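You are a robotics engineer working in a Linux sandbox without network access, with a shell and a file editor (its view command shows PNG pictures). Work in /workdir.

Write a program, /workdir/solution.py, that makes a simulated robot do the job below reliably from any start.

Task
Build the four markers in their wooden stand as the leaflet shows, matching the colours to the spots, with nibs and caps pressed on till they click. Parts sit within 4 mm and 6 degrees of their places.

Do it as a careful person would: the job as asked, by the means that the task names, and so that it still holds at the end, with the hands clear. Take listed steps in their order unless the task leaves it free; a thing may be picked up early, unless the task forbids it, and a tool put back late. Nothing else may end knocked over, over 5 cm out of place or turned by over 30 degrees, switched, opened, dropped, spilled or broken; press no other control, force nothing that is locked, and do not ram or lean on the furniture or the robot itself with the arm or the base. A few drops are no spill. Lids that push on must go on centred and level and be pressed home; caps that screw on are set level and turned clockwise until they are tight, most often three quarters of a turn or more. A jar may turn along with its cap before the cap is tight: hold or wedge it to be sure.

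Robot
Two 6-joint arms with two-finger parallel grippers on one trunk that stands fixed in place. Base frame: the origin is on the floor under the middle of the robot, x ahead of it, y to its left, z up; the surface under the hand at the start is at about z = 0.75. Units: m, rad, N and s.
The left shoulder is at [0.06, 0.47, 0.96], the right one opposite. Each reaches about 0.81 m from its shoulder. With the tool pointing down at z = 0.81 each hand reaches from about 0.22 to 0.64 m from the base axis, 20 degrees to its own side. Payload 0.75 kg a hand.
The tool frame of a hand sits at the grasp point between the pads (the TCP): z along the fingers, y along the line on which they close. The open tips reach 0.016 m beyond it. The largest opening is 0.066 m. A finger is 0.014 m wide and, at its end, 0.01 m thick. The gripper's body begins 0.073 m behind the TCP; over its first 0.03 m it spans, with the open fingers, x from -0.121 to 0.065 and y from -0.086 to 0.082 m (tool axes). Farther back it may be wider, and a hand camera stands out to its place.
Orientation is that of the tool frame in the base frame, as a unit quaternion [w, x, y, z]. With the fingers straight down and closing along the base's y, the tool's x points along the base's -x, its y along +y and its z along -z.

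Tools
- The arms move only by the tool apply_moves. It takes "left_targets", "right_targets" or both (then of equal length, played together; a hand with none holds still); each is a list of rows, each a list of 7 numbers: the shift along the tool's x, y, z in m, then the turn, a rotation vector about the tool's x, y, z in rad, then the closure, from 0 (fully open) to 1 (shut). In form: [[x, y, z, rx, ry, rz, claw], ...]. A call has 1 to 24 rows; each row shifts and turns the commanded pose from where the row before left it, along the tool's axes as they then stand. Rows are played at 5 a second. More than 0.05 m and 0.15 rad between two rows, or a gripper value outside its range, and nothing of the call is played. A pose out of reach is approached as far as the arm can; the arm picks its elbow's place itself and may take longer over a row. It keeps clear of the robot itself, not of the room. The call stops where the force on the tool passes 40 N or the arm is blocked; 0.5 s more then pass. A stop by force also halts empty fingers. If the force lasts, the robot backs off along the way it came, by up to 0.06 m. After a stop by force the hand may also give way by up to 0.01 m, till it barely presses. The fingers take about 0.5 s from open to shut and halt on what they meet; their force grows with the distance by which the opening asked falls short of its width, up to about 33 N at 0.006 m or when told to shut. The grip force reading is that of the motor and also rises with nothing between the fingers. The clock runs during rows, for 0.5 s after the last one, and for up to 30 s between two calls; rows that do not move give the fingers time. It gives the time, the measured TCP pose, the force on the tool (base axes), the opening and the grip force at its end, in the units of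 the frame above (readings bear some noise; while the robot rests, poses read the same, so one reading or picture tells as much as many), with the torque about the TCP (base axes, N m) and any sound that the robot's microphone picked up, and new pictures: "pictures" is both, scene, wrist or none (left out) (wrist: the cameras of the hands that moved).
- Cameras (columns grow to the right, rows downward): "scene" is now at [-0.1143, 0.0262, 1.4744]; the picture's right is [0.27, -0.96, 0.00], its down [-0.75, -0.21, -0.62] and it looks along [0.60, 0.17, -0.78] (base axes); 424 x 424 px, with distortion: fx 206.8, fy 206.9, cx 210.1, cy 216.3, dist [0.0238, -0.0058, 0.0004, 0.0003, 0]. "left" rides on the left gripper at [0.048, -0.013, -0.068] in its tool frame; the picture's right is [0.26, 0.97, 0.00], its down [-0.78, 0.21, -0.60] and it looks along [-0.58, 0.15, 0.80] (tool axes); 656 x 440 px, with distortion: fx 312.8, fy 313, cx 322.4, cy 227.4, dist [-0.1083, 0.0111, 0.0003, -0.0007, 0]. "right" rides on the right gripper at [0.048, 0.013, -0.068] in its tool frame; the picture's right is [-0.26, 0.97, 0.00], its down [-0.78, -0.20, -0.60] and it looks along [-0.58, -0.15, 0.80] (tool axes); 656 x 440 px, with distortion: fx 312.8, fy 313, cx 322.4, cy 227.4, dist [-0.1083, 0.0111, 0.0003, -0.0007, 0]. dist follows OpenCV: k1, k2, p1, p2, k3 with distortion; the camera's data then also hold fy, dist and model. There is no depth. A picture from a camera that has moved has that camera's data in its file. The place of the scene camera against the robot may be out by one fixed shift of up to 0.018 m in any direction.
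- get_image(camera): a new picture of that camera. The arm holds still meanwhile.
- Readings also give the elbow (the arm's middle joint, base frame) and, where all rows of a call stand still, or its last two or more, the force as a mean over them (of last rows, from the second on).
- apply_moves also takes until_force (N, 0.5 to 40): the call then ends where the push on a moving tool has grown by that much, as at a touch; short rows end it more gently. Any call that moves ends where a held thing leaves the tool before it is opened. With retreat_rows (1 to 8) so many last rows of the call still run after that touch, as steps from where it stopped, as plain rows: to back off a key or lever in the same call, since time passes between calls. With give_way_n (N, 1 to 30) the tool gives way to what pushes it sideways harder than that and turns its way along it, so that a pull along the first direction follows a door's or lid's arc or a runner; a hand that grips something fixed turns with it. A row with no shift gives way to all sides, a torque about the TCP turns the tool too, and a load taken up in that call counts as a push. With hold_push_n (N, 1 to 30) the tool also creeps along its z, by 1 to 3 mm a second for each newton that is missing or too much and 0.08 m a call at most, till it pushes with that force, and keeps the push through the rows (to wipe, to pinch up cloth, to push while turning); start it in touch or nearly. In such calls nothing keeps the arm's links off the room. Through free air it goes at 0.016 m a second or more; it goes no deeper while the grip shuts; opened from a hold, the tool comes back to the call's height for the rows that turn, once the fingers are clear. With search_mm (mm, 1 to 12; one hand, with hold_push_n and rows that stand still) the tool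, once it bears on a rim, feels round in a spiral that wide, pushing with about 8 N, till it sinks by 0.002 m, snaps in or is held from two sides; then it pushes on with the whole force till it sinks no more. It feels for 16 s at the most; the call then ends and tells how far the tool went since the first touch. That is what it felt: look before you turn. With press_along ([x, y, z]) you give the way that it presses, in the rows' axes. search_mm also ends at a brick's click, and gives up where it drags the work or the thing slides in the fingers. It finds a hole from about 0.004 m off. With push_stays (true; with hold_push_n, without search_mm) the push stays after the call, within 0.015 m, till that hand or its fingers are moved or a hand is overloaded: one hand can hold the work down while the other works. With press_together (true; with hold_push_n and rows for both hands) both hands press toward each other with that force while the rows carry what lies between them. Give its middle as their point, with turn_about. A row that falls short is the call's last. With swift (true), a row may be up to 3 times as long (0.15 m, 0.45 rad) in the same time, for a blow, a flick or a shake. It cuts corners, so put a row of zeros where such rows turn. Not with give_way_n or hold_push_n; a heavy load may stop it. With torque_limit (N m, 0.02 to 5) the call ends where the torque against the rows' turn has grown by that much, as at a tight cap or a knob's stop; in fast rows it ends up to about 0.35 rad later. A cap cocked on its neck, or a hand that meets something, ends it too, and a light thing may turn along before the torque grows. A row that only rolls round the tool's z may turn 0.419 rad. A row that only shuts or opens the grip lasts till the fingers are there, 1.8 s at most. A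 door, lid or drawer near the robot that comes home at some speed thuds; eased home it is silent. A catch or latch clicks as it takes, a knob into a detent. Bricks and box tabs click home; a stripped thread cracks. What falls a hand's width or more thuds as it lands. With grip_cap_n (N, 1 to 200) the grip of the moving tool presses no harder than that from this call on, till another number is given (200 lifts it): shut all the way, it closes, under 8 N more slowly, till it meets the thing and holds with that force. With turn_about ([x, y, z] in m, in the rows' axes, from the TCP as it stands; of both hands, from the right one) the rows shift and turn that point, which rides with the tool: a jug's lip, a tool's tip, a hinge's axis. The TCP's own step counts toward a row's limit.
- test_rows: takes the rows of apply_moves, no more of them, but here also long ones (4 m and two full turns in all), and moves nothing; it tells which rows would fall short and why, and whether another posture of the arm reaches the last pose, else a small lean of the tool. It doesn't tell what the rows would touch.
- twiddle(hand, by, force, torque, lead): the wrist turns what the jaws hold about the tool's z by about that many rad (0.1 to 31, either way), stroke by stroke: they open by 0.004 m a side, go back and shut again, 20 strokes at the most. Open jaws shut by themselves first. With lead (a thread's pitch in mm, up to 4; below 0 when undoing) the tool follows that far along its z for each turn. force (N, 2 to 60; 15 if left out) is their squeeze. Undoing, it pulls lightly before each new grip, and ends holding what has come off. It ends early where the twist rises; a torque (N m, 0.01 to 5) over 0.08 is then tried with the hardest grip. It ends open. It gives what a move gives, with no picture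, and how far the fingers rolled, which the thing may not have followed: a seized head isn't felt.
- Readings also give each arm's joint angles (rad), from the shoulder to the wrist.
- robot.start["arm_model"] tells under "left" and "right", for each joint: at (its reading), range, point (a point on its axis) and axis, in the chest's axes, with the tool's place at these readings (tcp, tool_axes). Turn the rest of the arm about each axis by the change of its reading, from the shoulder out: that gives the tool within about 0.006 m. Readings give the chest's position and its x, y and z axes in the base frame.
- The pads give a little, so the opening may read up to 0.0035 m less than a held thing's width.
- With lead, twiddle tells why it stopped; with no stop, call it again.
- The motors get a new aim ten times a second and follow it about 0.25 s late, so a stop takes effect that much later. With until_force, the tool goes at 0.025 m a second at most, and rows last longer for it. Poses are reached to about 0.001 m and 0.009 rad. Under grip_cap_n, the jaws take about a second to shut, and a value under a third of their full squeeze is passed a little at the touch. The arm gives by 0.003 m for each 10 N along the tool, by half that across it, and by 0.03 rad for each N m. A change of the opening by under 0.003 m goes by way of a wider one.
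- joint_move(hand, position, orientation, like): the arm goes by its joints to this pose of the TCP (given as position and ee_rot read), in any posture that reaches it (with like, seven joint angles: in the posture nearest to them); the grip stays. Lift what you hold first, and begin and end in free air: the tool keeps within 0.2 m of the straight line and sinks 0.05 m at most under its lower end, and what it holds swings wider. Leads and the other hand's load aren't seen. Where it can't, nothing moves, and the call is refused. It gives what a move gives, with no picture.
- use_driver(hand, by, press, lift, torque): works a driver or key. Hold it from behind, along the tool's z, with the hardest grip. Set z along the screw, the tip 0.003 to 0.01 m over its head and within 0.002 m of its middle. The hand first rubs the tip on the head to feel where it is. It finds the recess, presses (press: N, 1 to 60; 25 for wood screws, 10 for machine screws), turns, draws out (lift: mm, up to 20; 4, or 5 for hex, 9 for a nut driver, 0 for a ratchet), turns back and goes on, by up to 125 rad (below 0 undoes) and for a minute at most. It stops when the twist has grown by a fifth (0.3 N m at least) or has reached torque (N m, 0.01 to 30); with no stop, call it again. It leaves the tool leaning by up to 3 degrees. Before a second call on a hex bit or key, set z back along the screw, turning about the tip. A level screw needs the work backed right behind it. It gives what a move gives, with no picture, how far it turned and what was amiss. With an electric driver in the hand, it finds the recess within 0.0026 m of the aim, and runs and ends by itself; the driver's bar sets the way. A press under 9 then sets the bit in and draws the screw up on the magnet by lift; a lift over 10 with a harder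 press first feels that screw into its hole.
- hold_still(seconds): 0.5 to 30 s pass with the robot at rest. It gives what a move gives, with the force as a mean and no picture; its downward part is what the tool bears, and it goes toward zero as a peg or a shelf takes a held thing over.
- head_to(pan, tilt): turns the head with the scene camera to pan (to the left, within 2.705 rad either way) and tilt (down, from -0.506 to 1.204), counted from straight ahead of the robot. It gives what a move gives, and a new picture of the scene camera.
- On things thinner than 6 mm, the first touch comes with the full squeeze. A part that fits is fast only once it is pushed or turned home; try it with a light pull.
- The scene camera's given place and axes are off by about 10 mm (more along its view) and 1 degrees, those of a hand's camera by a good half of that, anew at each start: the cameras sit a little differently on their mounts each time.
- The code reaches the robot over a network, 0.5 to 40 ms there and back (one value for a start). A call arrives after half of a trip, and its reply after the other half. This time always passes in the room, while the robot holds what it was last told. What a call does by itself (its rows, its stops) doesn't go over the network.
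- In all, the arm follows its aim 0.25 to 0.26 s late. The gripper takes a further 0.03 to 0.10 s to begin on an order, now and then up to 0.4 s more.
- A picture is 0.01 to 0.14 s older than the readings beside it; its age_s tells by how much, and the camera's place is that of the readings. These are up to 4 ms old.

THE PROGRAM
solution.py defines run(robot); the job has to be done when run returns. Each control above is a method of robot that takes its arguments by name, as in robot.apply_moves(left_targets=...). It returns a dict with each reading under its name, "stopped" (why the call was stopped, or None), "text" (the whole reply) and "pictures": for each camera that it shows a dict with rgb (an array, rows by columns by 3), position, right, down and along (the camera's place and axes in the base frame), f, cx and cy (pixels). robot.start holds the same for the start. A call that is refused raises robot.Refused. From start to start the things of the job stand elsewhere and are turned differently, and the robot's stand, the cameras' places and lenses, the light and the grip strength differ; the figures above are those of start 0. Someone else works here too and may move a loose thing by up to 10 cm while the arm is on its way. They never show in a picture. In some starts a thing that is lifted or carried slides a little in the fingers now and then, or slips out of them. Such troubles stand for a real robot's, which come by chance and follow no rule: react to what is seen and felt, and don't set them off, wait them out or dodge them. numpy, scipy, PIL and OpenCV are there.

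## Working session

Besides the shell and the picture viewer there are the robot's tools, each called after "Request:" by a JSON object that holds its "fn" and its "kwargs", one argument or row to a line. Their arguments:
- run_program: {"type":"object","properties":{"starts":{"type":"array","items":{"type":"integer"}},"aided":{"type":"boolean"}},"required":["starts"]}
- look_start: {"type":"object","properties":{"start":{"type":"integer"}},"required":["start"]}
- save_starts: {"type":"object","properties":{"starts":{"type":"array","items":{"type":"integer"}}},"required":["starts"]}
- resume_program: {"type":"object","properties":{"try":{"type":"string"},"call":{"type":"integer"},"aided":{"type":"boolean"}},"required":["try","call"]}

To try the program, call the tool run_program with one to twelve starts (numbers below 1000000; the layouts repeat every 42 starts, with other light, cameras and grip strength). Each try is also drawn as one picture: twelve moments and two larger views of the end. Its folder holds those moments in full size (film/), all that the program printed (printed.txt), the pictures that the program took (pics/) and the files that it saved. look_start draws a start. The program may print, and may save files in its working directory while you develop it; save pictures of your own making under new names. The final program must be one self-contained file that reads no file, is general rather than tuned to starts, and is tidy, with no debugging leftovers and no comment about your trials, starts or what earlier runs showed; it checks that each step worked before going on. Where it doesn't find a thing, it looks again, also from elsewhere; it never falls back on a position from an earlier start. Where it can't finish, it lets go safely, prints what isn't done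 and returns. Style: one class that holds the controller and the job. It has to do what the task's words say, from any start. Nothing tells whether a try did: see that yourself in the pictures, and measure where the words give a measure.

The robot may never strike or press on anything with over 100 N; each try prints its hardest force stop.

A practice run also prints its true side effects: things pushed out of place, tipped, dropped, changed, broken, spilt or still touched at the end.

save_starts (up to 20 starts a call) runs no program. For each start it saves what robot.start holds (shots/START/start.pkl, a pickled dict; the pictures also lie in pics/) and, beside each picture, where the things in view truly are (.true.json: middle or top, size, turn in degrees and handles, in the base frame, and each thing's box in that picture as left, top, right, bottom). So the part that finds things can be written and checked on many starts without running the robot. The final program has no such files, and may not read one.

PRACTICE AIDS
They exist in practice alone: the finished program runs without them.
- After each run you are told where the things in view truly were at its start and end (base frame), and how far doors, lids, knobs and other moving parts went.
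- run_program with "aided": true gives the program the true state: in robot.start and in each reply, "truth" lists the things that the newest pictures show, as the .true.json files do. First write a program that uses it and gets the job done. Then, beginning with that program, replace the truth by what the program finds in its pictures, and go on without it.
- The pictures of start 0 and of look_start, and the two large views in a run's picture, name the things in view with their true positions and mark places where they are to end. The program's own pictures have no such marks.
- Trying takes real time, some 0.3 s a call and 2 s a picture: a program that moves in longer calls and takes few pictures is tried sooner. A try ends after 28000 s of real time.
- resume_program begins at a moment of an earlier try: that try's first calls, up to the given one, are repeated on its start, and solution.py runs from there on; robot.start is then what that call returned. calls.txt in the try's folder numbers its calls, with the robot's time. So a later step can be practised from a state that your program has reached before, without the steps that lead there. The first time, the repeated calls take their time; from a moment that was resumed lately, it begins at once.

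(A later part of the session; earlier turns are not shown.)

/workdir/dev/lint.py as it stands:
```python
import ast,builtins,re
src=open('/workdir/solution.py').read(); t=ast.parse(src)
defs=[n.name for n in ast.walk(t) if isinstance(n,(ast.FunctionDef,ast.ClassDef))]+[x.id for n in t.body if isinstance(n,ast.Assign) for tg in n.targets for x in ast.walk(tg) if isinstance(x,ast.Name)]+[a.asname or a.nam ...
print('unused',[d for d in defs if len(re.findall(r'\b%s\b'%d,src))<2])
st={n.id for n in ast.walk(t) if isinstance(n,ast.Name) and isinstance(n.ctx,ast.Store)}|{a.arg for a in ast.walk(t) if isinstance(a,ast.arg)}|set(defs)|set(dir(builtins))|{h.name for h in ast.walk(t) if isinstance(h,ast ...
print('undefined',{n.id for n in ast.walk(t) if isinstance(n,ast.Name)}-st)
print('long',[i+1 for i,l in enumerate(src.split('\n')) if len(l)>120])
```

Request:
{"fn": "run_program", "kwargs": {
  "starts": [483,484,485,486,487,488,489,490],
  "aided": true
}}

```text
start 483: the program ran to its end; ended at 1037 s after 657 calls; force stops 0; side effects: none; picture: runs/040_start483/film.png
truly, at the start (base frame, m): marker stand middle [0.413, 0.113, 0.768], turned 108.0 degrees; orange marker barrel middle [0.362, 0.325, 0.775], turned -90.0 degrees; orange ink cartridge middle [0.42, -0.105, 0.802], turned -90.0 degrees; purple marker barrel middle [0.359, 0.426, 0.775], turned -87.0 degrees; purple ink cartridge middle [0.42, -0.205, 0.802], turned -90.0 degrees; green marker barrel middle [0.362, 0.275, 0.775], turned -90.0 degrees; green ink cartridge middle [0.42, -0.055, 0.802], turned -90.0 degrees; blue marker barrel middle [0.362, 0.375, 0.775], turned -90.0 degrees; blue ink cartridge middle [0.42, -0.155, 0.802], turned -90.0 degrees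; marker nib middle [0.36, -0.055, 0.797], turned -90.0 degrees; orange round cap middle [0.3, -0.205, 0.789], turned -90.0 degrees; marker nib middle [0.36, -0.105, 0.797], turned -90.0 degrees; purple round cap middle [0.3, -0.155, 0.789], turned -90.0 degrees; marker nib middle [0.36, -0.155, 0.797], turned -90.0 degrees; green round cap middle [0.3, -0.105, 0.789], turned -90.0 degrees; marker nib middle [0.36, -0.205, 0.797], turned -90.0 degrees
truly, at the end (base frame, m): marker stand middle [0.413, 0.112, 0.768], turned 108.0 degrees; orange marker barrel middle [0.431, 0.033, 0.802], turned -162.0 degrees; purple marker barrel middle [0.414, 0.084, 0.802], turned -162.0 degrees; green marker barrel middle [0.398, 0.135, 0.802], turned -72.0 degrees; blue marker barrel middle [0.381, 0.187, 0.802], turned -162.0 degrees; marker nib middle [0.431, 0.033, 0.865], turned -43.0 degrees; orange round cap middle [0.431, 0.033, 0.883], turned 48.0 degrees; purple round cap middle [0.414, 0.084, 0.883], turned -87.0 degrees; marker nib middle [0.414, 0.084, 0.865], turned 15.0 degrees; green round cap middle [0.398, 0.135, 0.883], turned -69.0 degrees; blue round cap middle [0.381, 0.187, 0.883], turned 78.0 degrees; wooden pumpkin middle [0.31, 0.58, 0.775], turned -90.0 degrees; plywood bat middle [0.358, 0.572, 0.772], turned -90.0 degrees; plywood ghost middle [0.4, 0.57, 0.788], turned -90.0 degrees; tall tree middle [0.442, 0.566, 0.809], turned -90.0 degrees; plywood moon middle [0.484, 0.61, 0.815], turned -90.0 degrees
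SUMMARY []
t=1037 calls=657 cpu=259

start 484: the program ran to its end; ended at 1071 s after 704 calls; force stops 0; side effects: none; picture: runs/040_start484/film.png
truly, at the start (base frame, m): marker stand middle [0.482, 0.161, 0.768], turned 148.0 degrees; orange marker barrel middle [0.458, 0.361, 0.775], turned -89.0 degrees; orange ink cartridge middle [0.52, -0.055, 0.802], turned -90.0 degrees; purple marker barrel middle [0.46, 0.484, 0.775], turned -94.0 degrees; purple ink cartridge middle [0.52, -0.155, 0.802], turned -90.0 degrees; green marker barrel middle [0.462, 0.325, 0.775], turned -90.0 degrees; green ink cartridge middle [0.52, -0.005, 0.802], turned -90.0 degrees; blue marker barrel middle [0.461, 0.431, 0.775], turned -89.0 degrees; blue ink cartridge middle [0.52, -0.105, 0.802], turned -90.0 degrees; marker nib middle [0.46, -0.005, 0.797], turned -90.0 degrees; orange round cap middle [0.4, -0.155, 0.789], turned -90.0 degrees; marker nib middle [0.46, -0.055, 0.797], turned -90.0 degrees; purple round cap middle [0.4, -0.105, 0.789], turned -90.0 degrees; marker nib middle [0.46, -0.105, 0.797], turned -90.0 degrees; green round cap middle [0.4, -0.055, 0.789], turned -90.0 degrees; marker nib middle [0.46, -0.155, 0.797], turned -90.0 degrees
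truly, at the end (base frame, m): marker stand middle [0.481, 0.161, 0.768], turned 148.0 degrees; orange marker barrel middle [0.545, 0.112, 0.802], turned -122.0 degrees; purple marker barrel middle [0.5, 0.14, 0.802], turned -122.0 degrees; green marker barrel middle [0.454, 0.169, 0.802], turned -123.0 degrees; blue marker barrel middle [0.408, 0.197, 0.802], turned -122.0 degrees; marker nib middle [0.5, 0.14, 0.865], turned -78.0 degrees; orange round cap middle [0.545, 0.112, 0.883], turned -77.0 degrees; marker nib middle [0.408, 0.197, 0.865], turned -168.0 degrees; purple round cap middle [0.5, 0.14, 0.883], turned 27.0 degrees; marker nib middle [0.545, 0.112, 0.865], turned -63.0 degrees; green round cap middle [0.454, 0.169, 0.883], turned -77.0 degrees; marker nib middle [0.454, 0.169, 0.865], turned -104.0 degrees; blue round cap middle [0.408, 0.197, 0.883], turned -62.0 degrees; wooden pumpkin middle [0.41, 0.63, 0.775], turned -90.0 degrees; crimper frame middle [0.433, -0.535, 0.803], turned -90.0 degrees; plywood bat middle [0.458, 0.622, 0.772], turned -90.0 degrees
SUMMARY ['#671 the orange cap or its seat has shifted']
t=1071 calls=704 cpu=269

start 485: the program ran to its end; ended at 1043 s after 681 calls; force stops 0; side effects: none; picture: runs/040_start485/film.png
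truly, at the start (base frame, m): marker stand middle [0.47, 0.004, 0.768], turned 55.0 degrees; orange marker barrel middle [0.414, 0.213, 0.775], turned -86.0 degrees; orange ink cartridge middle [0.47, -0.205, 0.802], turned -90.0 degrees; purple marker barrel middle [0.407, 0.315, 0.775], turned -96.0 degrees; purple ink cartridge middle [0.47, -0.305, 0.802], turned -90.0 degrees; green marker barrel middle [0.412, 0.175, 0.775], turned -90.0 degrees; green ink cartridge middle [0.47, -0.155, 0.802], turned -90.0 degrees; blue marker barrel middle [0.412, 0.275, 0.775], turned -90.0 degrees; blue ink cartridge middle [0.47, -0.255, 0.802], turned -90.0 degrees; marker nib middle [0.41, -0.155, 0.797], turned -90.0 degrees; orange round cap middle [0.35, -0.305, 0.789], turned -90.0 degrees; marker nib middle [0.41, -0.205, 0.797], turned -90.0 degrees; purple round cap middle [0.35, -0.255, 0.789], turned -90.0 degrees; marker nib middle [0.41, -0.255, 0.797], turned -90.0 degrees; green round cap middle [0.35, -0.205, 0.789], turned -90.0 degrees; marker nib middle [0.41, -0.305, 0.797], turned -90.0 degrees
truly, at the end (base frame, m): marker stand middle [0.47, 0.002, 0.768], turned 55.0 degrees; orange marker barrel middle [0.418, -0.06, 0.802], turned -125.0 degrees; purple marker barrel middle [0.448, -0.017, 0.802], turned -125.0 degrees; green marker barrel middle [0.479, 0.028, 0.802], turned -126.0 degrees; blue marker barrel middle [0.51, 0.073, 0.802], turned -125.0 degrees; marker nib middle [0.448, -0.017, 0.865], turned 160.0 degrees; orange round cap middle [0.418, -0.06, 0.883], turned 69.0 degrees; marker nib middle [0.51, 0.073, 0.865], turned 174.0 degrees; purple round cap middle [0.448, -0.017, 0.883], turned 71.0 degrees; marker nib middle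 [0.418, -0.06, 0.865], turned 70.0 degrees; green round cap middle [0.479, 0.028, 0.883], turned 127.0 degrees; marker nib middle [0.479, 0.028, 0.865], turned 69.0 degrees; blue round cap middle [0.51, 0.073, 0.883], turned 11.0 degrees; wooden pumpkin middle [0.36, 0.54, 0.775], turned -90.0 degrees; wooden pumpkin middle [0.36, 0.48, 0.775], turned -90.0 degrees; plywood gravestone middle [0.408, 0.552, 0.779], turned -90.0 degrees
SUMMARY []
t=1044 calls=681 cpu=253

start 486: the program ran to its end; ended at 1084 s after 701 calls; force stops 0; side effects: none; picture: runs/040_start486/film.png
truly, at the start (base frame, m): marker stand middle [0.46, 0.121, 0.768], turned -10.0 degrees; orange marker barrel middle [0.458, 0.276, 0.775], turned -90.0 degrees; orange ink cartridge middle [0.52, -0.155, 0.802], turned -90.0 degrees; purple marker barrel middle [0.463, 0.375, 0.775], turned -81.0 degrees; purple ink cartridge middle [0.52, -0.255, 0.802], turned -90.0 degrees; green marker barrel middle [0.455, 0.221, 0.775], turned -91.0 degrees; green ink cartridge middle [0.52, -0.105, 0.802], turned -90.0 degrees; blue marker barrel middle [0.465, 0.314, 0.775], turned -92.0 degrees; blue ink cartridge middle [0.52, -0.205, 0.802], turned -90.0 degrees; marker nib middle [0.46, -0.105, 0.797], turned -90.0 degrees; orange round cap middle [0.4, -0.255, 0.789], turned -90.0 degrees; marker nib middle [0.46, -0.155, 0.797], turned -90.0 degrees; purple round cap middle [0.4, -0.205, 0.789], turned -90.0 degrees; marker nib middle [0.46, -0.205, 0.797], turned -90.0 degrees; green round cap middle [0.4, -0.155, 0.789], turned -90.0 degrees; marker nib middle [0.46, -0.255, 0.797], turned -90.0 degrees
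truly, at the end (base frame, m): marker stand middle [0.461, 0.119, 0.768], turned -10.0 degrees; orange marker barrel middle [0.383, 0.14, 0.802], turned -99.0 degrees; purple marker barrel middle [0.436, 0.131, 0.802], turned -100.0 degrees; green marker barrel middle [0.489, 0.122, 0.802], turned 169.0 degrees; blue marker barrel middle [0.542, 0.112, 0.802], turned -100.0 degrees; marker nib middle [0.542, 0.112, 0.865], turned -99.0 degrees; orange round cap middle [0.383, 0.14, 0.883], turned 171.0 degrees; marker nib middle [0.489, 0.122, 0.865], turned -130.0 degrees; purple round cap middle [0.436, 0.131, 0.883], turned -176.0 degrees; marker nib middle [0.383, 0.14, 0.865], turned -144.0 degrees; green round cap middle [0.489, 0.122, 0.883], turned -70.0 degrees; marker nib middle [0.436, 0.131, 0.865], turned -175.0 degrees; blue round cap middle [0.542, 0.112, 0.883], turned -69.0 degrees; wooden pumpkin middle [0.41, 0.53, 0.775], turned -90.0 degrees; wooden pumpkin middle [0.41, 0.59, 0.775], turned -90.0 degrees; bearing cap middle [0.405, -0.5, 0.759], turned -90.0 degrees
SUMMARY []
t=1084 calls=701 cpu=261

start 487: the program ran to its end; ended at 1065 s after 663 calls; force stops 0; side effects: none; picture: runs/040_start487/film.png
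truly, at the start (base frame, m): marker stand middle [0.348, 0.123, 0.768], turned 4.0 degrees; orange marker barrel middle [0.314, 0.318, 0.775], turned -90.0 degrees; orange ink cartridge middle [0.37, -0.105, 0.802], turned -90.0 degrees; purple marker barrel middle [0.314, 0.429, 0.775], turned -86.0 degrees; purple ink cartridge middle [0.37, -0.205, 0.802], turned -90.0 degrees; green marker barrel middle [0.309, 0.27, 0.775], turned -85.0 degrees; green ink cartridge middle [0.37, -0.055, 0.802], turned -90.0 degrees; blue marker barrel middle [0.311, 0.383, 0.775], turned -92.0 degrees; blue ink cartridge middle [0.37, -0.155, 0.802], turned -90.0 degrees; marker nib middle [0.31, -0.055, 0.797], turned -90.0 degrees; orange round cap middle [0.25, -0.205, 0.789], turned -90.0 degrees; marker nib middle [0.31, -0.105, 0.797], turned -90.0 degrees; purple round cap middle [0.25, -0.155, 0.789], turned -90.0 degrees; marker nib middle [0.31, -0.155, 0.797], turned -90.0 degrees; green round cap middle [0.25, -0.105, 0.789], turned -90.0 degrees; marker nib middle [0.31, -0.205, 0.797], turned -90.0 degrees
truly, at the end (base frame, m): marker stand middle [0.349, 0.123, 0.768], turned 4.0 degrees; orange marker barrel middle [0.267, 0.125, 0.802], turned -176.0 degrees; purple marker barrel middle [0.322, 0.128, 0.802], turned -176.0 degrees; green marker barrel middle [0.376, 0.133, 0.802], turned -176.0 degrees; blue marker barrel middle [0.43, 0.136, 0.802], turned -176.0 degrees; marker nib middle [0.43, 0.136, 0.865], turned -56.0 degrees; orange round cap middle [0.267, 0.125, 0.883], turned 54.0 degrees; marker nib middle [0.267, 0.125, 0.865], turned 138.0 degrees; purple round cap middle [0.322, 0.128, 0.883], turned -56.0 degrees; marker nib middle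 [0.376, 0.133, 0.865], turned 138.0 degrees; green round cap middle [0.376, 0.133, 0.883], turned 79.0 degrees; marker nib middle [0.322, 0.128, 0.865], turned 79.0 degrees; blue round cap middle [0.43, 0.136, 0.883], turned -41.0 degrees; plywood moon middle [0.434, 0.61, 0.815], turned -90.0 degrees; tall tree middle [0.392, 0.566, 0.809], turned -90.0 degrees; plywood ghost middle [0.35, 0.57, 0.788], turned -90.0 degrees
SUMMARY ['#81 refused']
t=1065 calls=662 cpu=265

start 488: the program ran to its end; ended at 1063 s after 688 calls; force stops 0; side effects: none; picture: runs/040_start488/film.png
truly, at the start (base frame, m): marker stand middle [0.535, 0.052, 0.768], turned 156.0 degrees; orange marker barrel middle [0.512, 0.275, 0.775], turned -90.0 degrees; orange ink cartridge middle [0.57, -0.155, 0.802], turned -90.0 degrees; purple marker barrel middle [0.512, 0.375, 0.775], turned -90.0 degrees; purple ink cartridge middle [0.57, -0.255, 0.802], turned -90.0 degrees; green marker barrel middle [0.513, 0.221, 0.775], turned -94.0 degrees; green ink cartridge middle [0.57, -0.105, 0.802], turned -90.0 degrees; blue marker barrel middle [0.514, 0.332, 0.775], turned -87.0 degrees; blue ink cartridge middle [0.57, -0.205, 0.802], turned -90.0 degrees; marker nib middle [0.51, -0.105, 0.797], turned -90.0 degrees; orange round cap middle [0.45, -0.255, 0.789], turned -90.0 degrees; marker nib middle [0.51, -0.155, 0.797], turned -90.0 degrees; purple round cap middle [0.45, -0.205, 0.789], turned -90.0 degrees; marker nib middle [0.51, -0.205, 0.797], turned -90.0 degrees; green round cap middle [0.45, -0.155, 0.789], turned -90.0 degrees; marker nib middle [0.51, -0.255, 0.797], turned -90.0 degrees
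truly, at the end (base frame, m): marker stand middle [0.535, 0.052, 0.768], turned 156.0 degrees; orange marker barrel middle [0.606, 0.012, 0.802], turned -24.0 degrees; purple marker barrel middle [0.557, 0.034, 0.802], turned -114.0 degrees; green marker barrel middle [0.508, 0.056, 0.802], turned -115.0 degrees; blue marker barrel middle [0.459, 0.078, 0.802], turned -114.0 degrees; marker nib middle [0.557, 0.034, 0.865], turned -145.0 degrees; orange round cap middle [0.606, 0.012, 0.883], turned -69.0 degrees; marker nib middle [0.606, 0.012, 0.865], turned -160.0 degrees; purple round cap middle [0.557, 0.034, 0.883], turned -54.0 degrees; marker nib middle [0.508, 0.056, 0.865], turned -145.0 degrees; green round cap middle [0.508, 0.056, 0.883], turned 20.0 degrees; blue round cap middle [0.459, 0.078, 0.883], turned -9.0 degrees; wooden pumpkin middle [0.46, 0.59, 0.775], turned -90.0 degrees; wooden pumpkin middle [0.46, 0.53, 0.775], turned -90.0 degrees; bearing cap middle [0.455, -0.5, 0.759], turned -90.0 degrees; crimper frame middle [0.483, -0.635, 0.803], turned -90.0 degrees
SUMMARY []
t=1063 calls=688 cpu=259

start 489: the program ran to its end; ended at 1148 s after 757 calls; force stops 0; side effects: none; picture: runs/040_start489/film.png
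truly, at the start (base frame, m): marker stand middle [0.46, 0.192, 0.768], turned 5.0 degrees; orange marker barrel middle [0.464, 0.333, 0.775], turned -86.0 degrees; orange ink cartridge middle [0.52, -0.105, 0.802], turned -90.0 degrees; purple marker barrel middle [0.459, 0.412, 0.775], turned -91.0 degrees; purple ink cartridge middle [0.52, -0.205, 0.802], turned -90.0 degrees; green marker barrel middle [0.455, 0.287, 0.775], turned -94.0 degrees; green ink cartridge middle [0.52, -0.055, 0.802], turned -90.0 degrees; blue marker barrel middle [0.462, 0.375, 0.775], turned -90.0 degrees; blue ink cartridge middle [0.52, -0.155, 0.802], turned -90.0 degrees; marker nib middle [0.46, -0.055, 0.797], turned -90.0 degrees; orange round cap middle [0.4, -0.205, 0.789], turned -90.0 degrees; marker nib middle [0.46, -0.105, 0.797], turned -90.0 degrees; purple round cap middle [0.4, -0.155, 0.789], turned -90.0 degrees; marker nib middle [0.46, -0.155, 0.797], turned -90.0 degrees; green round cap middle [0.4, -0.105, 0.789], turned -90.0 degrees; marker nib middle [0.46, -0.205, 0.797], turned -90.0 degrees
truly, at the end (base frame, m): marker stand middle [0.46, 0.192, 0.768], turned 5.0 degrees; orange marker barrel middle [0.379, 0.192, 0.802], turned -175.0 degrees; purple marker barrel middle [0.433, 0.198, 0.802], turned -175.0 degrees; green marker barrel middle [0.487, 0.202, 0.802], turned -85.0 degrees; blue marker barrel middle [0.54, 0.207, 0.802], turned -175.0 degrees; marker nib middle [0.54, 0.207, 0.865], turned -41.0 degrees; orange round cap middle [0.379, 0.192, 0.883], turned -69.0 degrees; marker nib middle [0.433, 0.198, 0.865], turned -145.0 degrees; purple round cap middle [0.433, 0.198, 0.883], turned 46.0 degrees; marker nib middle [0.487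, 0.202, 0.865], turned -117.0 degrees; green round cap middle [0.487, 0.202, 0.883], turned -55.0 degrees; marker nib middle [0.379, 0.192, 0.865], turned -114.0 degrees; blue round cap middle [0.54, 0.207, 0.883], turned -42.0 degrees; wooden pumpkin middle [0.41, 0.58, 0.775], turned -90.0 degrees; wooden pumpkin middle [0.41, 0.64, 0.775], turned -90.0 degrees; crimper frame middle [0.433, -0.585, 0.803], turned -90.0 degrees
SUMMARY ['#436 the nib did not go in']
t=1148 calls=757 cpu=299

start 490: the program ran to its end; ended at 996 s after 656 calls; force stops 0; side effects: none; picture: runs/040_start490/film.png
truly, at the start (base frame, m): marker stand middle [0.432, 0.058, 0.768], turned 20.0 degrees; orange marker barrel middle [0.414, 0.286, 0.775], turned -89.0 degrees; orange ink cartridge middle [0.47, -0.155, 0.802], turned -90.0 degrees; purple marker barrel middle [0.412, 0.375, 0.775], turned -90.0 degrees; purple ink cartridge middle [0.47, -0.255, 0.802], turned -90.0 degrees; green marker barrel middle [0.413, 0.22, 0.775], turned -94.0 degrees; green ink cartridge middle [0.47, -0.105, 0.802], turned -90.0 degrees; blue marker barrel middle [0.414, 0.334, 0.775], turned -91.0 degrees; blue ink cartridge middle [0.47, -0.205, 0.802], turned -90.0 degrees; marker nib middle [0.41, -0.105, 0.797], turned -90.0 degrees; orange round cap middle [0.35, -0.255, 0.789], turned -90.0 degrees; marker nib middle [0.41, -0.155, 0.797], turned -90.0 degrees; purple round cap middle [0.35, -0.205, 0.789], turned -90.0 degrees; marker nib middle [0.41, -0.205, 0.797], turned -90.0 degrees; green round cap middle [0.35, -0.155, 0.789], turned -90.0 degrees; marker nib middle [0.41, -0.255, 0.797], turned -90.0 degrees
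truly, at the end (base frame, m): marker stand middle [0.432, 0.059, 0.768], turned 20.0 degrees; orange marker barrel middle [0.354, 0.039, 0.802], turned -160.0 degrees; purple marker barrel middle [0.405, 0.057, 0.802], turned -160.0 degrees; green marker barrel middle [0.455, 0.076, 0.802], turned -160.0 degrees; blue marker barrel middle [0.506, 0.094, 0.802], turned -160.0 degrees; marker nib middle [0.506, 0.094, 0.865], turned -70.0 degrees; orange round cap middle [0.354, 0.039, 0.883], turned 80.0 degrees; purple round cap middle [0.405, 0.057, 0.883], turned 81.0 degrees; marker nib middle [0.405, 0.057, 0.865], turned 156.0 degrees; green round cap middle [0.455, 0.076, 0.883], turned 79.0 degrees; marker nib middle [0.455, 0.076, 0.865], turned 140.0 degrees; blue round cap middle [0.506, 0.094, 0.883], turned -69.0 degrees; wooden pumpkin middle [0.36, 0.59, 0.775], turned -90.0 degrees; wooden pumpkin middle [0.36, 0.53, 0.775], turned -90.0 degrees; plywood gravestone middle [0.408, 0.602, 0.779], turned -90.0 degrees; plywood bat middle [0.408, 0.522, 0.772], turned -90.0 degrees
SUMMARY []
t=996 calls=656 cpu=235
```

```bash
cd /workdir/dev; ./mk.sh; python lint.py; wc -l /workdir/solution.py; tail -5 /workdir/solution.py; cat mk.sh
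```

```text
unused ['run', '__init__', 'ORANGE', 'PURPLE', 'GREEN', 'BLUE']
undefined set()
long []
1695 /workdir/solution.py
        self.withdraw()


def run(robot):
    MarkerBuilder(robot).work()
#!/bin/bash
# mk.sh [dev tail files]
cd /workdir/src; cat a_head.py b_filter.py c_see.py d_move.py e_job.py > /workdir/solution.py
for f in "$@"; do cat /workdir/dev/$f >> /workdir/solution.py; done
python -c "import ast;ast.parse(open('/workdir/solution.py').read())"
```

```bash
cd /workdir; sed -n 1,420p solution.py
```

```text
"""Builds the four markers of the kit in their wooden stand.

One Kalman filter holds the errors of both arms and their cameras and the pose of every thing of
the kit. It is fed by fitting the outlines of the things to the pictures of the hand cameras.
The arms are steered joint by joint, allowing for their sag and play.
"""
import math
from contextlib import suppress
from functools import cache
from itertools import islice, permutations, product
from types import SimpleNamespace

import cv2
import numpy as np
from numpy.linalg import inv, norm, solve
from scipy.spatial.distance import cdist
from scipy.spatial.transform import Rotation

MM, DEG = 1e-3, np.pi / 180
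TABLE = 0.75
UP = np.array([0.0, 0.0, 1.0])


class Record(SimpleNamespace):
    """Named values; records are the same only if they are one and the same."""
    __eq__, __ne__, __hash__ = object.__eq__, object.__ne__, object.__hash__


# ---------------------------------------------------------------------------------- rigid motions


def turn(vector):
    """The rotation matrix of a rotation vector."""
    angle = math.hypot(*vector)
    x, y, z = (float(part) / (angle or 1) for part in vector)
    s, c = math.sin(angle), math.cos(angle)
    k = 1 - c
    return np.array([[c + k * x * x, k * x * y - s * z, k * x * z + s * y],
                     [k * x * y + s * z, c + k * y * y, k * y * z - s * x],
                     [k * x * z - s * y, k * y * z + s * x, c + k * z * z]])


def pose(position=(0, 0, 0), axes=np.eye(3)):
    T = np.zeros((4, 4))
    T[:3, :3], T[:3, 3], T[3, 3] = axes, position, 1
    return T


def motion(step):
    """The pose made by a shift and a rotation vector."""
    return pose(step[:3], turn(step[3:]))


def step_between(A, B):
    """Shift and rotation vector from pose A to pose B, in the axes of A."""
    T = inv(A) @ B
    return np.r_[T[:3, 3], Rotation.from_matrix(T[:3, :3]).as_rotvec()]


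def shifted(A, B):
    """Whether two poses differ by more than a plan allows for."""
    step = step_between(A, B)
    return norm(step[:3]) > 8 * MM or norm(step[3:]) > 7 * DEG


def upright(position=(0, 0, 0), yaw=0.0):
    return pose(position, turn(UP * yaw))


def raised(T, height):
    return pose(UP * height) @ T


def yaw_of(T):
    return np.arctan2(T[1, 0] - T[0, 1], T[0, 0] + T[1, 1])


def apply(T, points):
    """Points in the base of one pose, or of each of a stack of poses."""
    moved = np.asarray(points) @ np.swapaxes(T[..., :3, :3], -1, -2)
    return moved + (T[:3, 3] if T.ndim == 2 else T[..., None, :3, 3])


def adjoint(T):
    R = T[:3, :3]
    return np.block([[R, np.cross(T[:3, 3], R.T).T], [np.zeros((3, 3)), R]])


def tool_axes(yaw, tilt):
    """Fingers down, swung forward by tilt with the camera below them, then turned by yaw."""
    return turn(UP * yaw) @ turn([0, np.pi - tilt, 0])


def ramp(x, zero, one):
    return np.clip((x - zero) / (one - zero), 0, 1)


# --------------------------------------------------------------------------------------- the arms

SHOULDER = {"left": np.array([0.06, 0.47, 0.96]), "right": np.array([0.06, -0.47, 0.96])}
PARKED = {"left": pose([0.3, 0.56, 1.06], tool_axes(0.3, 0.2)),
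          "right": pose([0.3, -0.56, 1.06], tool_axes(-0.3, 0.2))}
JOINT_SIGNS = {"left": np.array([-1, 1, 1, -1, 1, -1]), "right": np.ones(6)}
CAMERA_MOUNT = {"left": [0.0474, -0.0127, -0.0682, -0.5438, -0.4179, 1.2641],
                "right": [0.0474, 0.0127, -0.0682, -0.4481, -0.5825, 1.7593]}
JOINT_RANGE = np.array([[-3.05, -1.81, 0.035, -3.05, -1.83, -3.05],
                        [3.05, 1.22, 3.1, 3.05, 2.19, 3.05]])
JOINT_AXES = np.eye(3)[[2, 1, 1, 2, 1, 2]]
JOINT_LEVERS = np.array([0.81, 0.81, 0.5, 0.2, 0.2, 0])
UPPER_ARM, FOREARM, HAND = np.array([0.06, 0, 0.3]), 0.3, 0.1997
FULL_OPENING, ARM_BERTH, LEAST_BEND, WRIST_BEND = 66 * MM, 25 * MM, 0.35, 0.25
DRIFT = np.array([1.2, 1.2, 1.5, 2, 2, 2]) * 1e-3


def chain(side, q):
    """The tool's pose, each joint's axis and a point on it, and the weight's lever about it."""
    R, place, axes, points = np.eye(3), SHOULDER[side], [], []
    for axis, angle, link in zip(JOINT_AXES, q, (0 * UP, UPPER_ARM, FOREARM * UP, 0 * UP, 0 * UP, HAND * UP)):
        R = R @ turn(axis * angle)
        axes.append(R @ axis)
        points.append(place)
        place = place + R @ link
    axes, points = np.array(axes), np.array(points)
    masses = ((1.2, points[2], 2), (1.0, points[3], 3), (0.9, place - 0.1 * R[:, 2] - 0.01 * R[:, 0], 6))
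    levers = sum(kg * (at - points) * (np.arange(6) < joints)[:, None] for kg, at, joints in masses)
    load = levers[:, 0] * axes[:, 1] - levers[:, 1] * axes[:, 0]
    return Record(T=pose(place, R), axes=axes, points=points, load=load)


def joints_for(side, T, near=np.zeros(6)):
    """The joint angles for tool poses, in the wrist posture closest to near; NaN out of reach."""
    x, y, z = np.moveaxis(T[..., :3, 3] - HAND * T[..., :3, 2] - SHOULDER[side], -1, 0)
    upper, kink = norm(UPPER_ARM), np.arctan2(UPPER_ARM[0], UPPER_ARM[2])
    cosine = (x * x + y * y + z * z - upper ** 2 - FOREARM ** 2) / (2 * upper * FOREARM)
    elbow, waist = np.arccos(np.where(abs(cosine) < 1, cosine, np.nan)), np.arctan2(y, x)
    lean = np.arctan2(np.hypot(x, y), z) - np.arctan2(FOREARM * np.sin(elbow), upper + FOREARM * cosine)
    sin, cos, sin0, cos0 = np.sin(lean + elbow), np.cos(lean + elbow), np.sin(waist), np.cos(waist)
    forearm = np.stack([cos * cos0, cos * sin0, -sin, -sin0, cos0, 0 * sin, sin * cos0, sin * sin0, cos], -1)
    M = np.moveaxis(forearm.reshape(*T.shape[:-2], 3, 3) @ T[..., :3, :3], (-2, -1), (0, 1))
    one, other = (np.stack([waist, lean - kink, elbow + kink, np.arctan2(s * M[1, 2], s * M[0, 2]),
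                            s * np.arccos(np.clip(M[2, 2], -1, 1)), np.arctan2(s * M[2, 1], -s * M[2, 0])], -1)
                  for s in (1, -1))
    return np.where((norm(one - near, axis=-1) <= norm(other - near, axis=-1))[..., None], one, other)


def joints_along(side, start, end, near=np.zeros(6)):
    """The joint angles at end, after a straight shift from start that keeps the tool's axes."""
    for T in np.linspace(start, end, 6):
        near = joints_for(side, T, near)
    return near


def route(start, end):
    """Joint waypoints, none far from the last. The forearm rolls only while the wrist is bent."""
    def bent(q, sign):
        return np.r_[q[:4], sign * max(sign * q[4], WRIST_BEND), q[5]]

    last = np.copysign(1, end[4])
    first = last if abs(start[4]) < WRIST_BEND else np.sign(start[4])
    stops = [start, bent(start, first), bent(end, last), end]
    if first != last:
        middle = start + (end - start) * start[4] / (start[4] - end[4])
        stops[2:2] = [bent(middle, first), bent(middle, last)]
    return [q for a, b in zip(stops, stops[1:]) if abs(b - a).max() > 1e-6
            for q in np.linspace(a, b, 2 + int(abs(b - a).max() / 1.1))[1:]] or [end]


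def gap_to_body(points):
    """Distances to the robot's deck and to the feet of its shoulders."""
    x, y, z = np.moveaxis(points, -1, 0)
    shoulder = np.hypot(x - SHOULDER["left"][0], abs(y) - SHOULDER["left"][1])
    return np.minimum(*(np.hypot(beside.clip(0), above.clip(0))
                        for beside, above in ((x - 0.19, z - 0.84), (shoulder - 0.125, z - 0.9))))


def joint_lag(load, heading):
    """How far each joint comes to rest beyond its command: sag by weight, less friction."""
    sag = np.array([0, 1.5, 0, 0, -1, 0]) + np.array([0, 22, 8, 100, 75, 0]) * load
    friction = np.array([2.7, 7.5, 5.5, 4, 4, 5.5]) + np.array([0, 12, 3.5, 25, 25, 0]) * abs(load)
    return (sag - heading * friction) * 1e-3


# ----------------------------------------------------------------------------------------- shapes

ORANGE, PURPLE, GREEN, BLUE, VIVID, WOOD, DARK, WHITE, OWN, SHADE = range(10)
COLOUR_NAMES = ("orange", "purple", "green", "blue")
AROUND = np.array([[np.cos(a), np.sin(a)] for a in (np.arange(32) + 0.5) * np.pi / 16])


def ring(z, half_x, half_y=None, corner=None):
    """A rounded rectangle at height z, or a circle."""
    half_y, corner = half_y or half_x, corner or half_x
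    outline = np.sign(AROUND) * [half_x - corner, half_y - corner] + 1.002 * corner * AROUND
    return np.c_[outline, np.full(len(AROUND), z)]


def edge_samples(start, end, normals, colours):
    """Rows of point, direction, the normals and colours of the faces on both sides, and length."""
    length = norm(end - start)
    count = int(np.ceil(length / (3 * MM)))
    return [[*(start + (k + 0.5) / count * (end - start)), *(end - start) / length,
             *normals[0], *normals[1], *colours, length / count] for k in range(count)]


def loft(*levels):
    """A shape through outlines in mm, each given with the colour of the faces above it."""
    V = np.array([outline for outline, _ in levels], float) * MM
    colours = [levels[0][1]] + [colour for _, colour in levels]
    before = np.roll(V, 1, axis=1)
    sides = np.cross((V - before)[1:] + (V - before)[:-1], np.diff(V + before, axis=0))
    sides /= norm(sides, axis=2, keepdims=True)
    flat = np.tile(UP, (1, V.shape[1], 1))
    N = np.concatenate([-flat, sides, flat])
    edges, solids = [], []
    for k, outline in enumerate(V):
        height = V[k + 1, 0, 2] - outline[0, 2] if k + 1 < len(V) else 0
        for j, corner in enumerate(outline):
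            edges += edge_samples(before[k, j], corner, N[k:k + 2, j], colours[k:k + 2])
            if height > 1.5 * MM:
                edges += edge_samples(V[k + 1, j], corner, N[k + 1, [j, (j + 1) % len(outline)]],
                                      2 * [colours[k + 1]])
        if height > 2.5 * MM:
            walls = np.c_[sides[k], np.sum(sides[k] * outline, 1)][::1 if len(outline) < 8 else 2]
            solids.append(np.vstack([walls, [*UP, V[k + 1, 0, 2]], [*-UP, -outline[0, 2]]]))
    low, high = V.min((0, 1)), V.max((0, 1))
    return Record(edges=np.array(edges), solids=solids, middle=(low + high) / 2, radius=norm(high - low) / 2)


def wooden_block(half_x, half_y, height):
    """Its sides merge with their shadow, so only the outline of its top is fitted."""
    return loft((ring(0, half_x, half_y, 3.3), SHADE), (ring(height - 0.4, half_x, half_y, 3.3), WOOD),
                (ring(height, half_x - 0.4, half_y - 0.4, 2.9), WOOD))


def stand_shape():
    shape = wooden_block(110, 37.5, 36)
    square = np.array([[1, 1, 0], [1, -1, 0], [-1, -1, 0], [-1, 1, 0]]) * 10.5 * MM
    for places, rim, colours in ((SPOTS, ring(0.1, 8.95) * MM, (WOOD, VIVID)), (HOLES, square, (SHADE, WOOD))):
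        for place, (start, end) in product(places, zip(np.roll(rim, 1, axis=0), rim)):
            shape.edges = np.vstack([shape.edges, edge_samples(place + start, place + end, (UP, UP), colours)])
    return shape


def finger_shape(sign):
    """A finger with its tip on y = 0; only the flanks near the tip are exact enough to be fitted."""
    levels = []
    for z, back, front, inner, outer in FINGER_SECTIONS:
        corners = np.array([[front, inner, z], [front, outer, z], [back, outer, z], [back, inner, z]])
        levels.append(((corners * [1, sign, 1])[::sign], DARK))
    shape = loft(*levels)
    shape.edges = shape.edges[shape.edges[:, 2] > -18 * MM]
    return shape


def palm_shape():
    return loft((ring(-260, 38, 38, 10), DARK), (ring(-140, 38, 38, 10), DARK),
                (ring(-140, 95, 87, 60) - [27, 0, 0], DARK), (ring(-73, 95, 87, 60) - [27, 0, 0], DARK))


FINGER_SECTIONS = ((-68, -28, 30, 4, 26), (-48, -26, 32, 4.5, 26), (-34, -20, 17.5, 4.7, 23),
                   (-19, -14.0, 14.0, 3.25, 16.3), (15, -2.0, 7.9, 0, 1.5))
SPOTS = np.array([[x, -21.5, 36] for x in (-81, -27, 27, 81)]) * MM
HOLES = np.array([[x, 8, 36] for x in (-81, -27, 27, 81)]) * MM
RACK_TOP, TRAY_FLOOR = 24.7 * MM, 15 * MM
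RACK_COLUMNS = np.array([-75, -25, 25, 75]) * MM
RACK_ROWS = {"cap": (-60 * MM, 20 * MM), "nib": (0, 20 * MM), "cartridge": (60 * MM, 5 * MM)}
SHAPES = {
    "stand": stand_shape(),
    "rack": wooden_block(79.8, 94.8, RACK_TOP / MM),
    "leaflet": loft((ring(0, 2, 213, 1), WHITE), (ring(312, 2, 213, 1), WHITE)),
    "barrel": loft((ring(0, 9.4, 9.4, 3.1), OWN), (ring(0.5, 9.9, 9.9, 3.6), OWN),
                   (ring(51.8, 9.9, 9.9, 3.6), WHITE), (ring(66, 9.9, 9.9, 3.6), OWN),
                   (ring(79.8, 9.9, 9.9, 3.6), OWN), (ring(79.8, 7.35), OWN), (ring(87, 7.35), OWN),
                   (ring(88, 6.35), OWN)),
    "cartridge": loft((ring(0, 3), OWN), (ring(1.9, 4.9), OWN), (ring(92.1, 4.9), OWN), (ring(94, 3), OWN)),
    "nib": loft((ring(0, 10.05), DARK), (ring(25.7, 10.05), DARK), (ring(25.7, 6.3), DARK), (ring(36, 6.3), DARK),
                (ring(44.2, 2.9), WHITE), (ring(49, 2.5), WHITE), (ring(54, 0.6), WHITE)),
    "cap": loft((ring(0, 9.9), OWN), (ring(36, 9.9), OWN), (ring(38, 7.9), OWN)),
}

LENGTH = {"barrel": 88 * MM, "cartridge": 94 * MM, "nib": 54 * MM, "cap": 38 * MM}
RADIUS = {"barrel": 10 * MM, "cartridge": 5 * MM, "nib": 10 * MM, "cap": 10 * MM}
COLOUR_BAND = {"barrel": 52 * MM, "cartridge": 94 * MM, "nib": 36 * MM, "cap": 38 * MM}


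def probes(kind):
    """Points of a thing with the colour that they should show (weight > 0) or should not."""
    if kind == "stand":
        rows = [(*spot, VIVID, 4) for spot in SPOTS]
        rows += [(x * MM, y * MM, 36 * MM, WOOD, 1) for x in (-102, -54, 0, 54, 102) for y in (-25, 0, 25)]
        rows += [(x * MM, y * MM, 0, WOOD, -1) for x, y in product((-130, 0, 130), (-60, 0, 60)) if x or y]
    elif kind == "leaflet":
        rows = [(0, y * MM, z * MM, WHITE, 1) for y in range(-200, 201, 40) for z in (14, 24)]
        rows += [(0, y * MM, z * MM, WHITE, -1) for y in range(-200, 201, 40) for z in (-4, -14)]
        rows += [(0, sign * y * MM, z * MM, WHITE, weight) for sign in (-1, 1) for z in (20, 60)
                 for y, weight in ((180, 1), (205, 1), (222, -1), (245, -1))]
    elif kind == "rack":
        rows = [(RACK_ROWS[part][0], y, z * MM, colour, 3) for y in RACK_COLUMNS for part, z, colour in
                (("cap", 48, VIVID), ("nib", 42, DARK), ("cartridge", 65, VIVID))]
        rows += [(x * MM, y * MM, 25 * MM, WOOD, 1) for x in (-70, -30, 30) for y in (-50, 0, 50)]
    else:
        band, wide = COLOUR_BAND[kind], RADIUS[kind] + 7 * MM
        rows = [(0, 0, z, OWN, 2) for z in np.linspace(0.12, 0.88, 5) * band]
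        rows += [(x, 0, z, OWN, -1) for x in (-wide, wide) for z in (0.2 * band, 0.8 * band)]
        rows += {"barrel": [(0, 0, 59 * MM, WHITE, 2), (0, 0, 75 * MM, OWN, 2)],
                 "nib": [(0, 0, 48 * MM, WHITE, 2)]}.get(kind, [])
    return np.array(rows)


def laid(kind, middle, yaw):
    """The pose of a part that lies with its middle at a point."""
    return upright(middle, yaw) @ motion([0, 0, 0, np.pi / 2, 0, 0]) @ pose(-LENGTH[kind] / 2 * UP)


def top_of(part):
    return max(apply(part.T, [0 * UP, LENGTH[part.kind] * UP])[:, 2]) + RADIUS[part.kind] * (abs(part.T[2, 2]) < 0.5)


def rides_on(frame, other):
    return frame is other or frame is not None and rides_on(frame.parent, other)


def name_of(thing):
    return f"{COLOUR_NAMES[thing.colour]} {thing.kind}" if thing.colour < VIVID else thing.kind


def make_seat(parent, base, hole=None, gate=0, entry=0, drops=(0,)):
    """A place for a part. Over it lie: a tight fit at gate, a first touch at entry, heights to let go."""
    return Record(parent=parent, base=base, hole=hole, gate=gate, entry=entry, drops=drops)


def seat_pose(seat):
    return seat.parent.T @ seat.base if seat.parent else seat.base


def part_balls(kind):
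    radius = RADIUS[kind]
    return np.array([(0, 0, z, radius) for z in np.linspace(radius, LENGTH[kind] - radius, 7)])


@cache
def gripper_balls(side, opening):
    """Balls (x, y, z, radius) in the tool's frame that cover the hand."""
    sections, balls = np.array(FINGER_SECTIONS, float), []
    for z in (13, 8, 3, -3, -10, -19, -30, -42, -55):
        back, front, inner, outer = (np.interp(z, sections[:, 0], sections[:, k]) for k in range(1, 5))
        radius = max(3, (outer - inner) / 2)
        balls += [(x, sign * (opening / MM / 2 + inner + radius), z, radius)
                  for x in (back + radius, (back + front) / 2, front - radius) for sign in (1, -1)]
    camera_y = -14 if side == "left" else 14
    balls += [(52, camera_y, -76, 16), (32, camera_y, -84, 10)]
    balls += [(x, y, -93, 20) for x in (-8, 8) for y in range(-66, 67, 22)]
    balls += [(x, y, -116, 19) for x in (-104, -86) for y in (-8, 8)] + [(-55, 0, -118, 18)]
    balls += [(0, 0, z, 36) for z in (-130, -165, -200)]
    return np.array(balls) * MM


# --------------------------------------------------------------------------------------- pictures


def make_view(picture):
    """A picture with its lens and, for each pixel, how well it fits each colour."""
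    image = cv2.GaussianBlur(picture["rgb"].astype(np.float32) / 255, (0, 0), 0.6)
    hue, sat, val = cv2.split(cv2.cvtColor(image, cv2.COLOR_RGB2HSV))

    def near(centre, width):
        return ramp(abs((hue - centre + 180) % 360 - 180), width + 8, width) * ramp(val, 0.08, 0.16)

    # The mat is a paler blue than the blue parts. Bright light washes all colours out, and glossy
    # sides take on the mat's hue.
    bluish = (near(208, 16) > 0.5) & (sat > 0.08) & (val > 0.45)
    mat = np.median(sat[bluish]) if bluish.sum() > 8000 else 0.25
    rich = sat + 0.08 * ramp(val, 0.9, 1)
    shaded = 0.4 * near(270, 65) * ramp(val, 0.5, 0.4)
    sheen = 0.7 * near(140, 35) * ramp(sat, 0.14, 0.22) * ramp(val, 0.72, 0.64)
    redder = np.clip(27 + 5 * ramp(val, 0.98, 1) - hue, -9, 6) / 60
    maps = [near(20, 13) * ramp(rich + redder, 0.45, 0.55),
            np.maximum(near(297, 36) * ramp(rich, 0.2, 0.3), shaded),
            np.maximum(near(96, 24) * ramp(rich, 0.3, 0.42), sheen),
            np.maximum(near(219, 14) * ramp(sat, mat + 0.08, mat + 0.18), shaded)]
    maps += [np.max(maps, 0), near(40, 20) * ramp(rich, 0.08, 0.16) * ramp(sat, 0.65, 0.55),
             ramp(val, 0.62, 0.45) * ramp(sat * val, 0.18, 0.11), ramp(sat, 0.35, 0.18) * ramp(val, 0.35, 0.5)]
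    lens = np.array([[picture["f"], 0, picture["cx"]], [0, picture["fy"], picture["cy"]], [0, 0, 1]])
    return Record(image=image, maps=np.array(maps, np.float32), lens=lens, dist=np.array(picture["dist"], float))


def project(view, points):
    """Pixels of points given in the camera's axes."""
    x, y = np.moveaxis(points[..., :2] / np.maximum(points[..., 2:], MM), -1, 0)
    r2 = np.minimum(x * x + y * y, 3.5)
    k1, k2, p1, p2, k3 = view.dist
    gain = 1 + r2 * (k1 + r2 * (k2 + r2 * k3))
    bent = np.stack([x * gain + 2 * p1 * x * y + p2 * (r2 + 2 * x * x),
                     y * gain + 2 * p2 * x * y + p1 * (r2 + 2 * y * y)], -1)
    return bent * np.diag(view.lens)[:2] + view.lens[:2, 2]


def in_picture(view, pixels):
    return np.all((pixels > 4) & (pixels < np.array(view.image.shape[1::-1]) - 5), axis=-1)


def on_level(view, eye, pixels, z):
    """Where the rays of the pixels from the camera pose eye meet the height z."""
    flat = cv2.undistortPoints(np.array(pixels, float).reshape(-1, 1, 2), view.lens, view.dist)[:, 0]
    rays = np.c_[flat, np.ones(len(flat))] @ eye[:3, :3].T
    return eye[:3, 3] + rays * ((z - eye[2, 3]) / np.minimum(rays[:, 2:], -0.01))


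def sample(image, pixels):
    return cv2.remap(image, pixels.astype(np.float32), None, cv2.INTER_LINEAR, borderMode=cv2.BORDER_REPLICATE)


def blobs(view, colour):
    """The pixels of each patch of a colour. Dark ones are worn down, to part them from shadows."""
    mask = cv2.erode((view.maps[colour] > 0.5).astype(np.uint8), None, iterations=5 * (colour == DARK))
    _, labels, stats, _ = cv2.connectedComponentsWithStats(mask)
    patches = []
    for label, (x, y, width, height, area) in enumerate(stats):
        if label and area >= 15:
            patches.append(np.argwhere(labels[y:y + height, x:x + width] == label)[:, ::-1] + [x, y])
```

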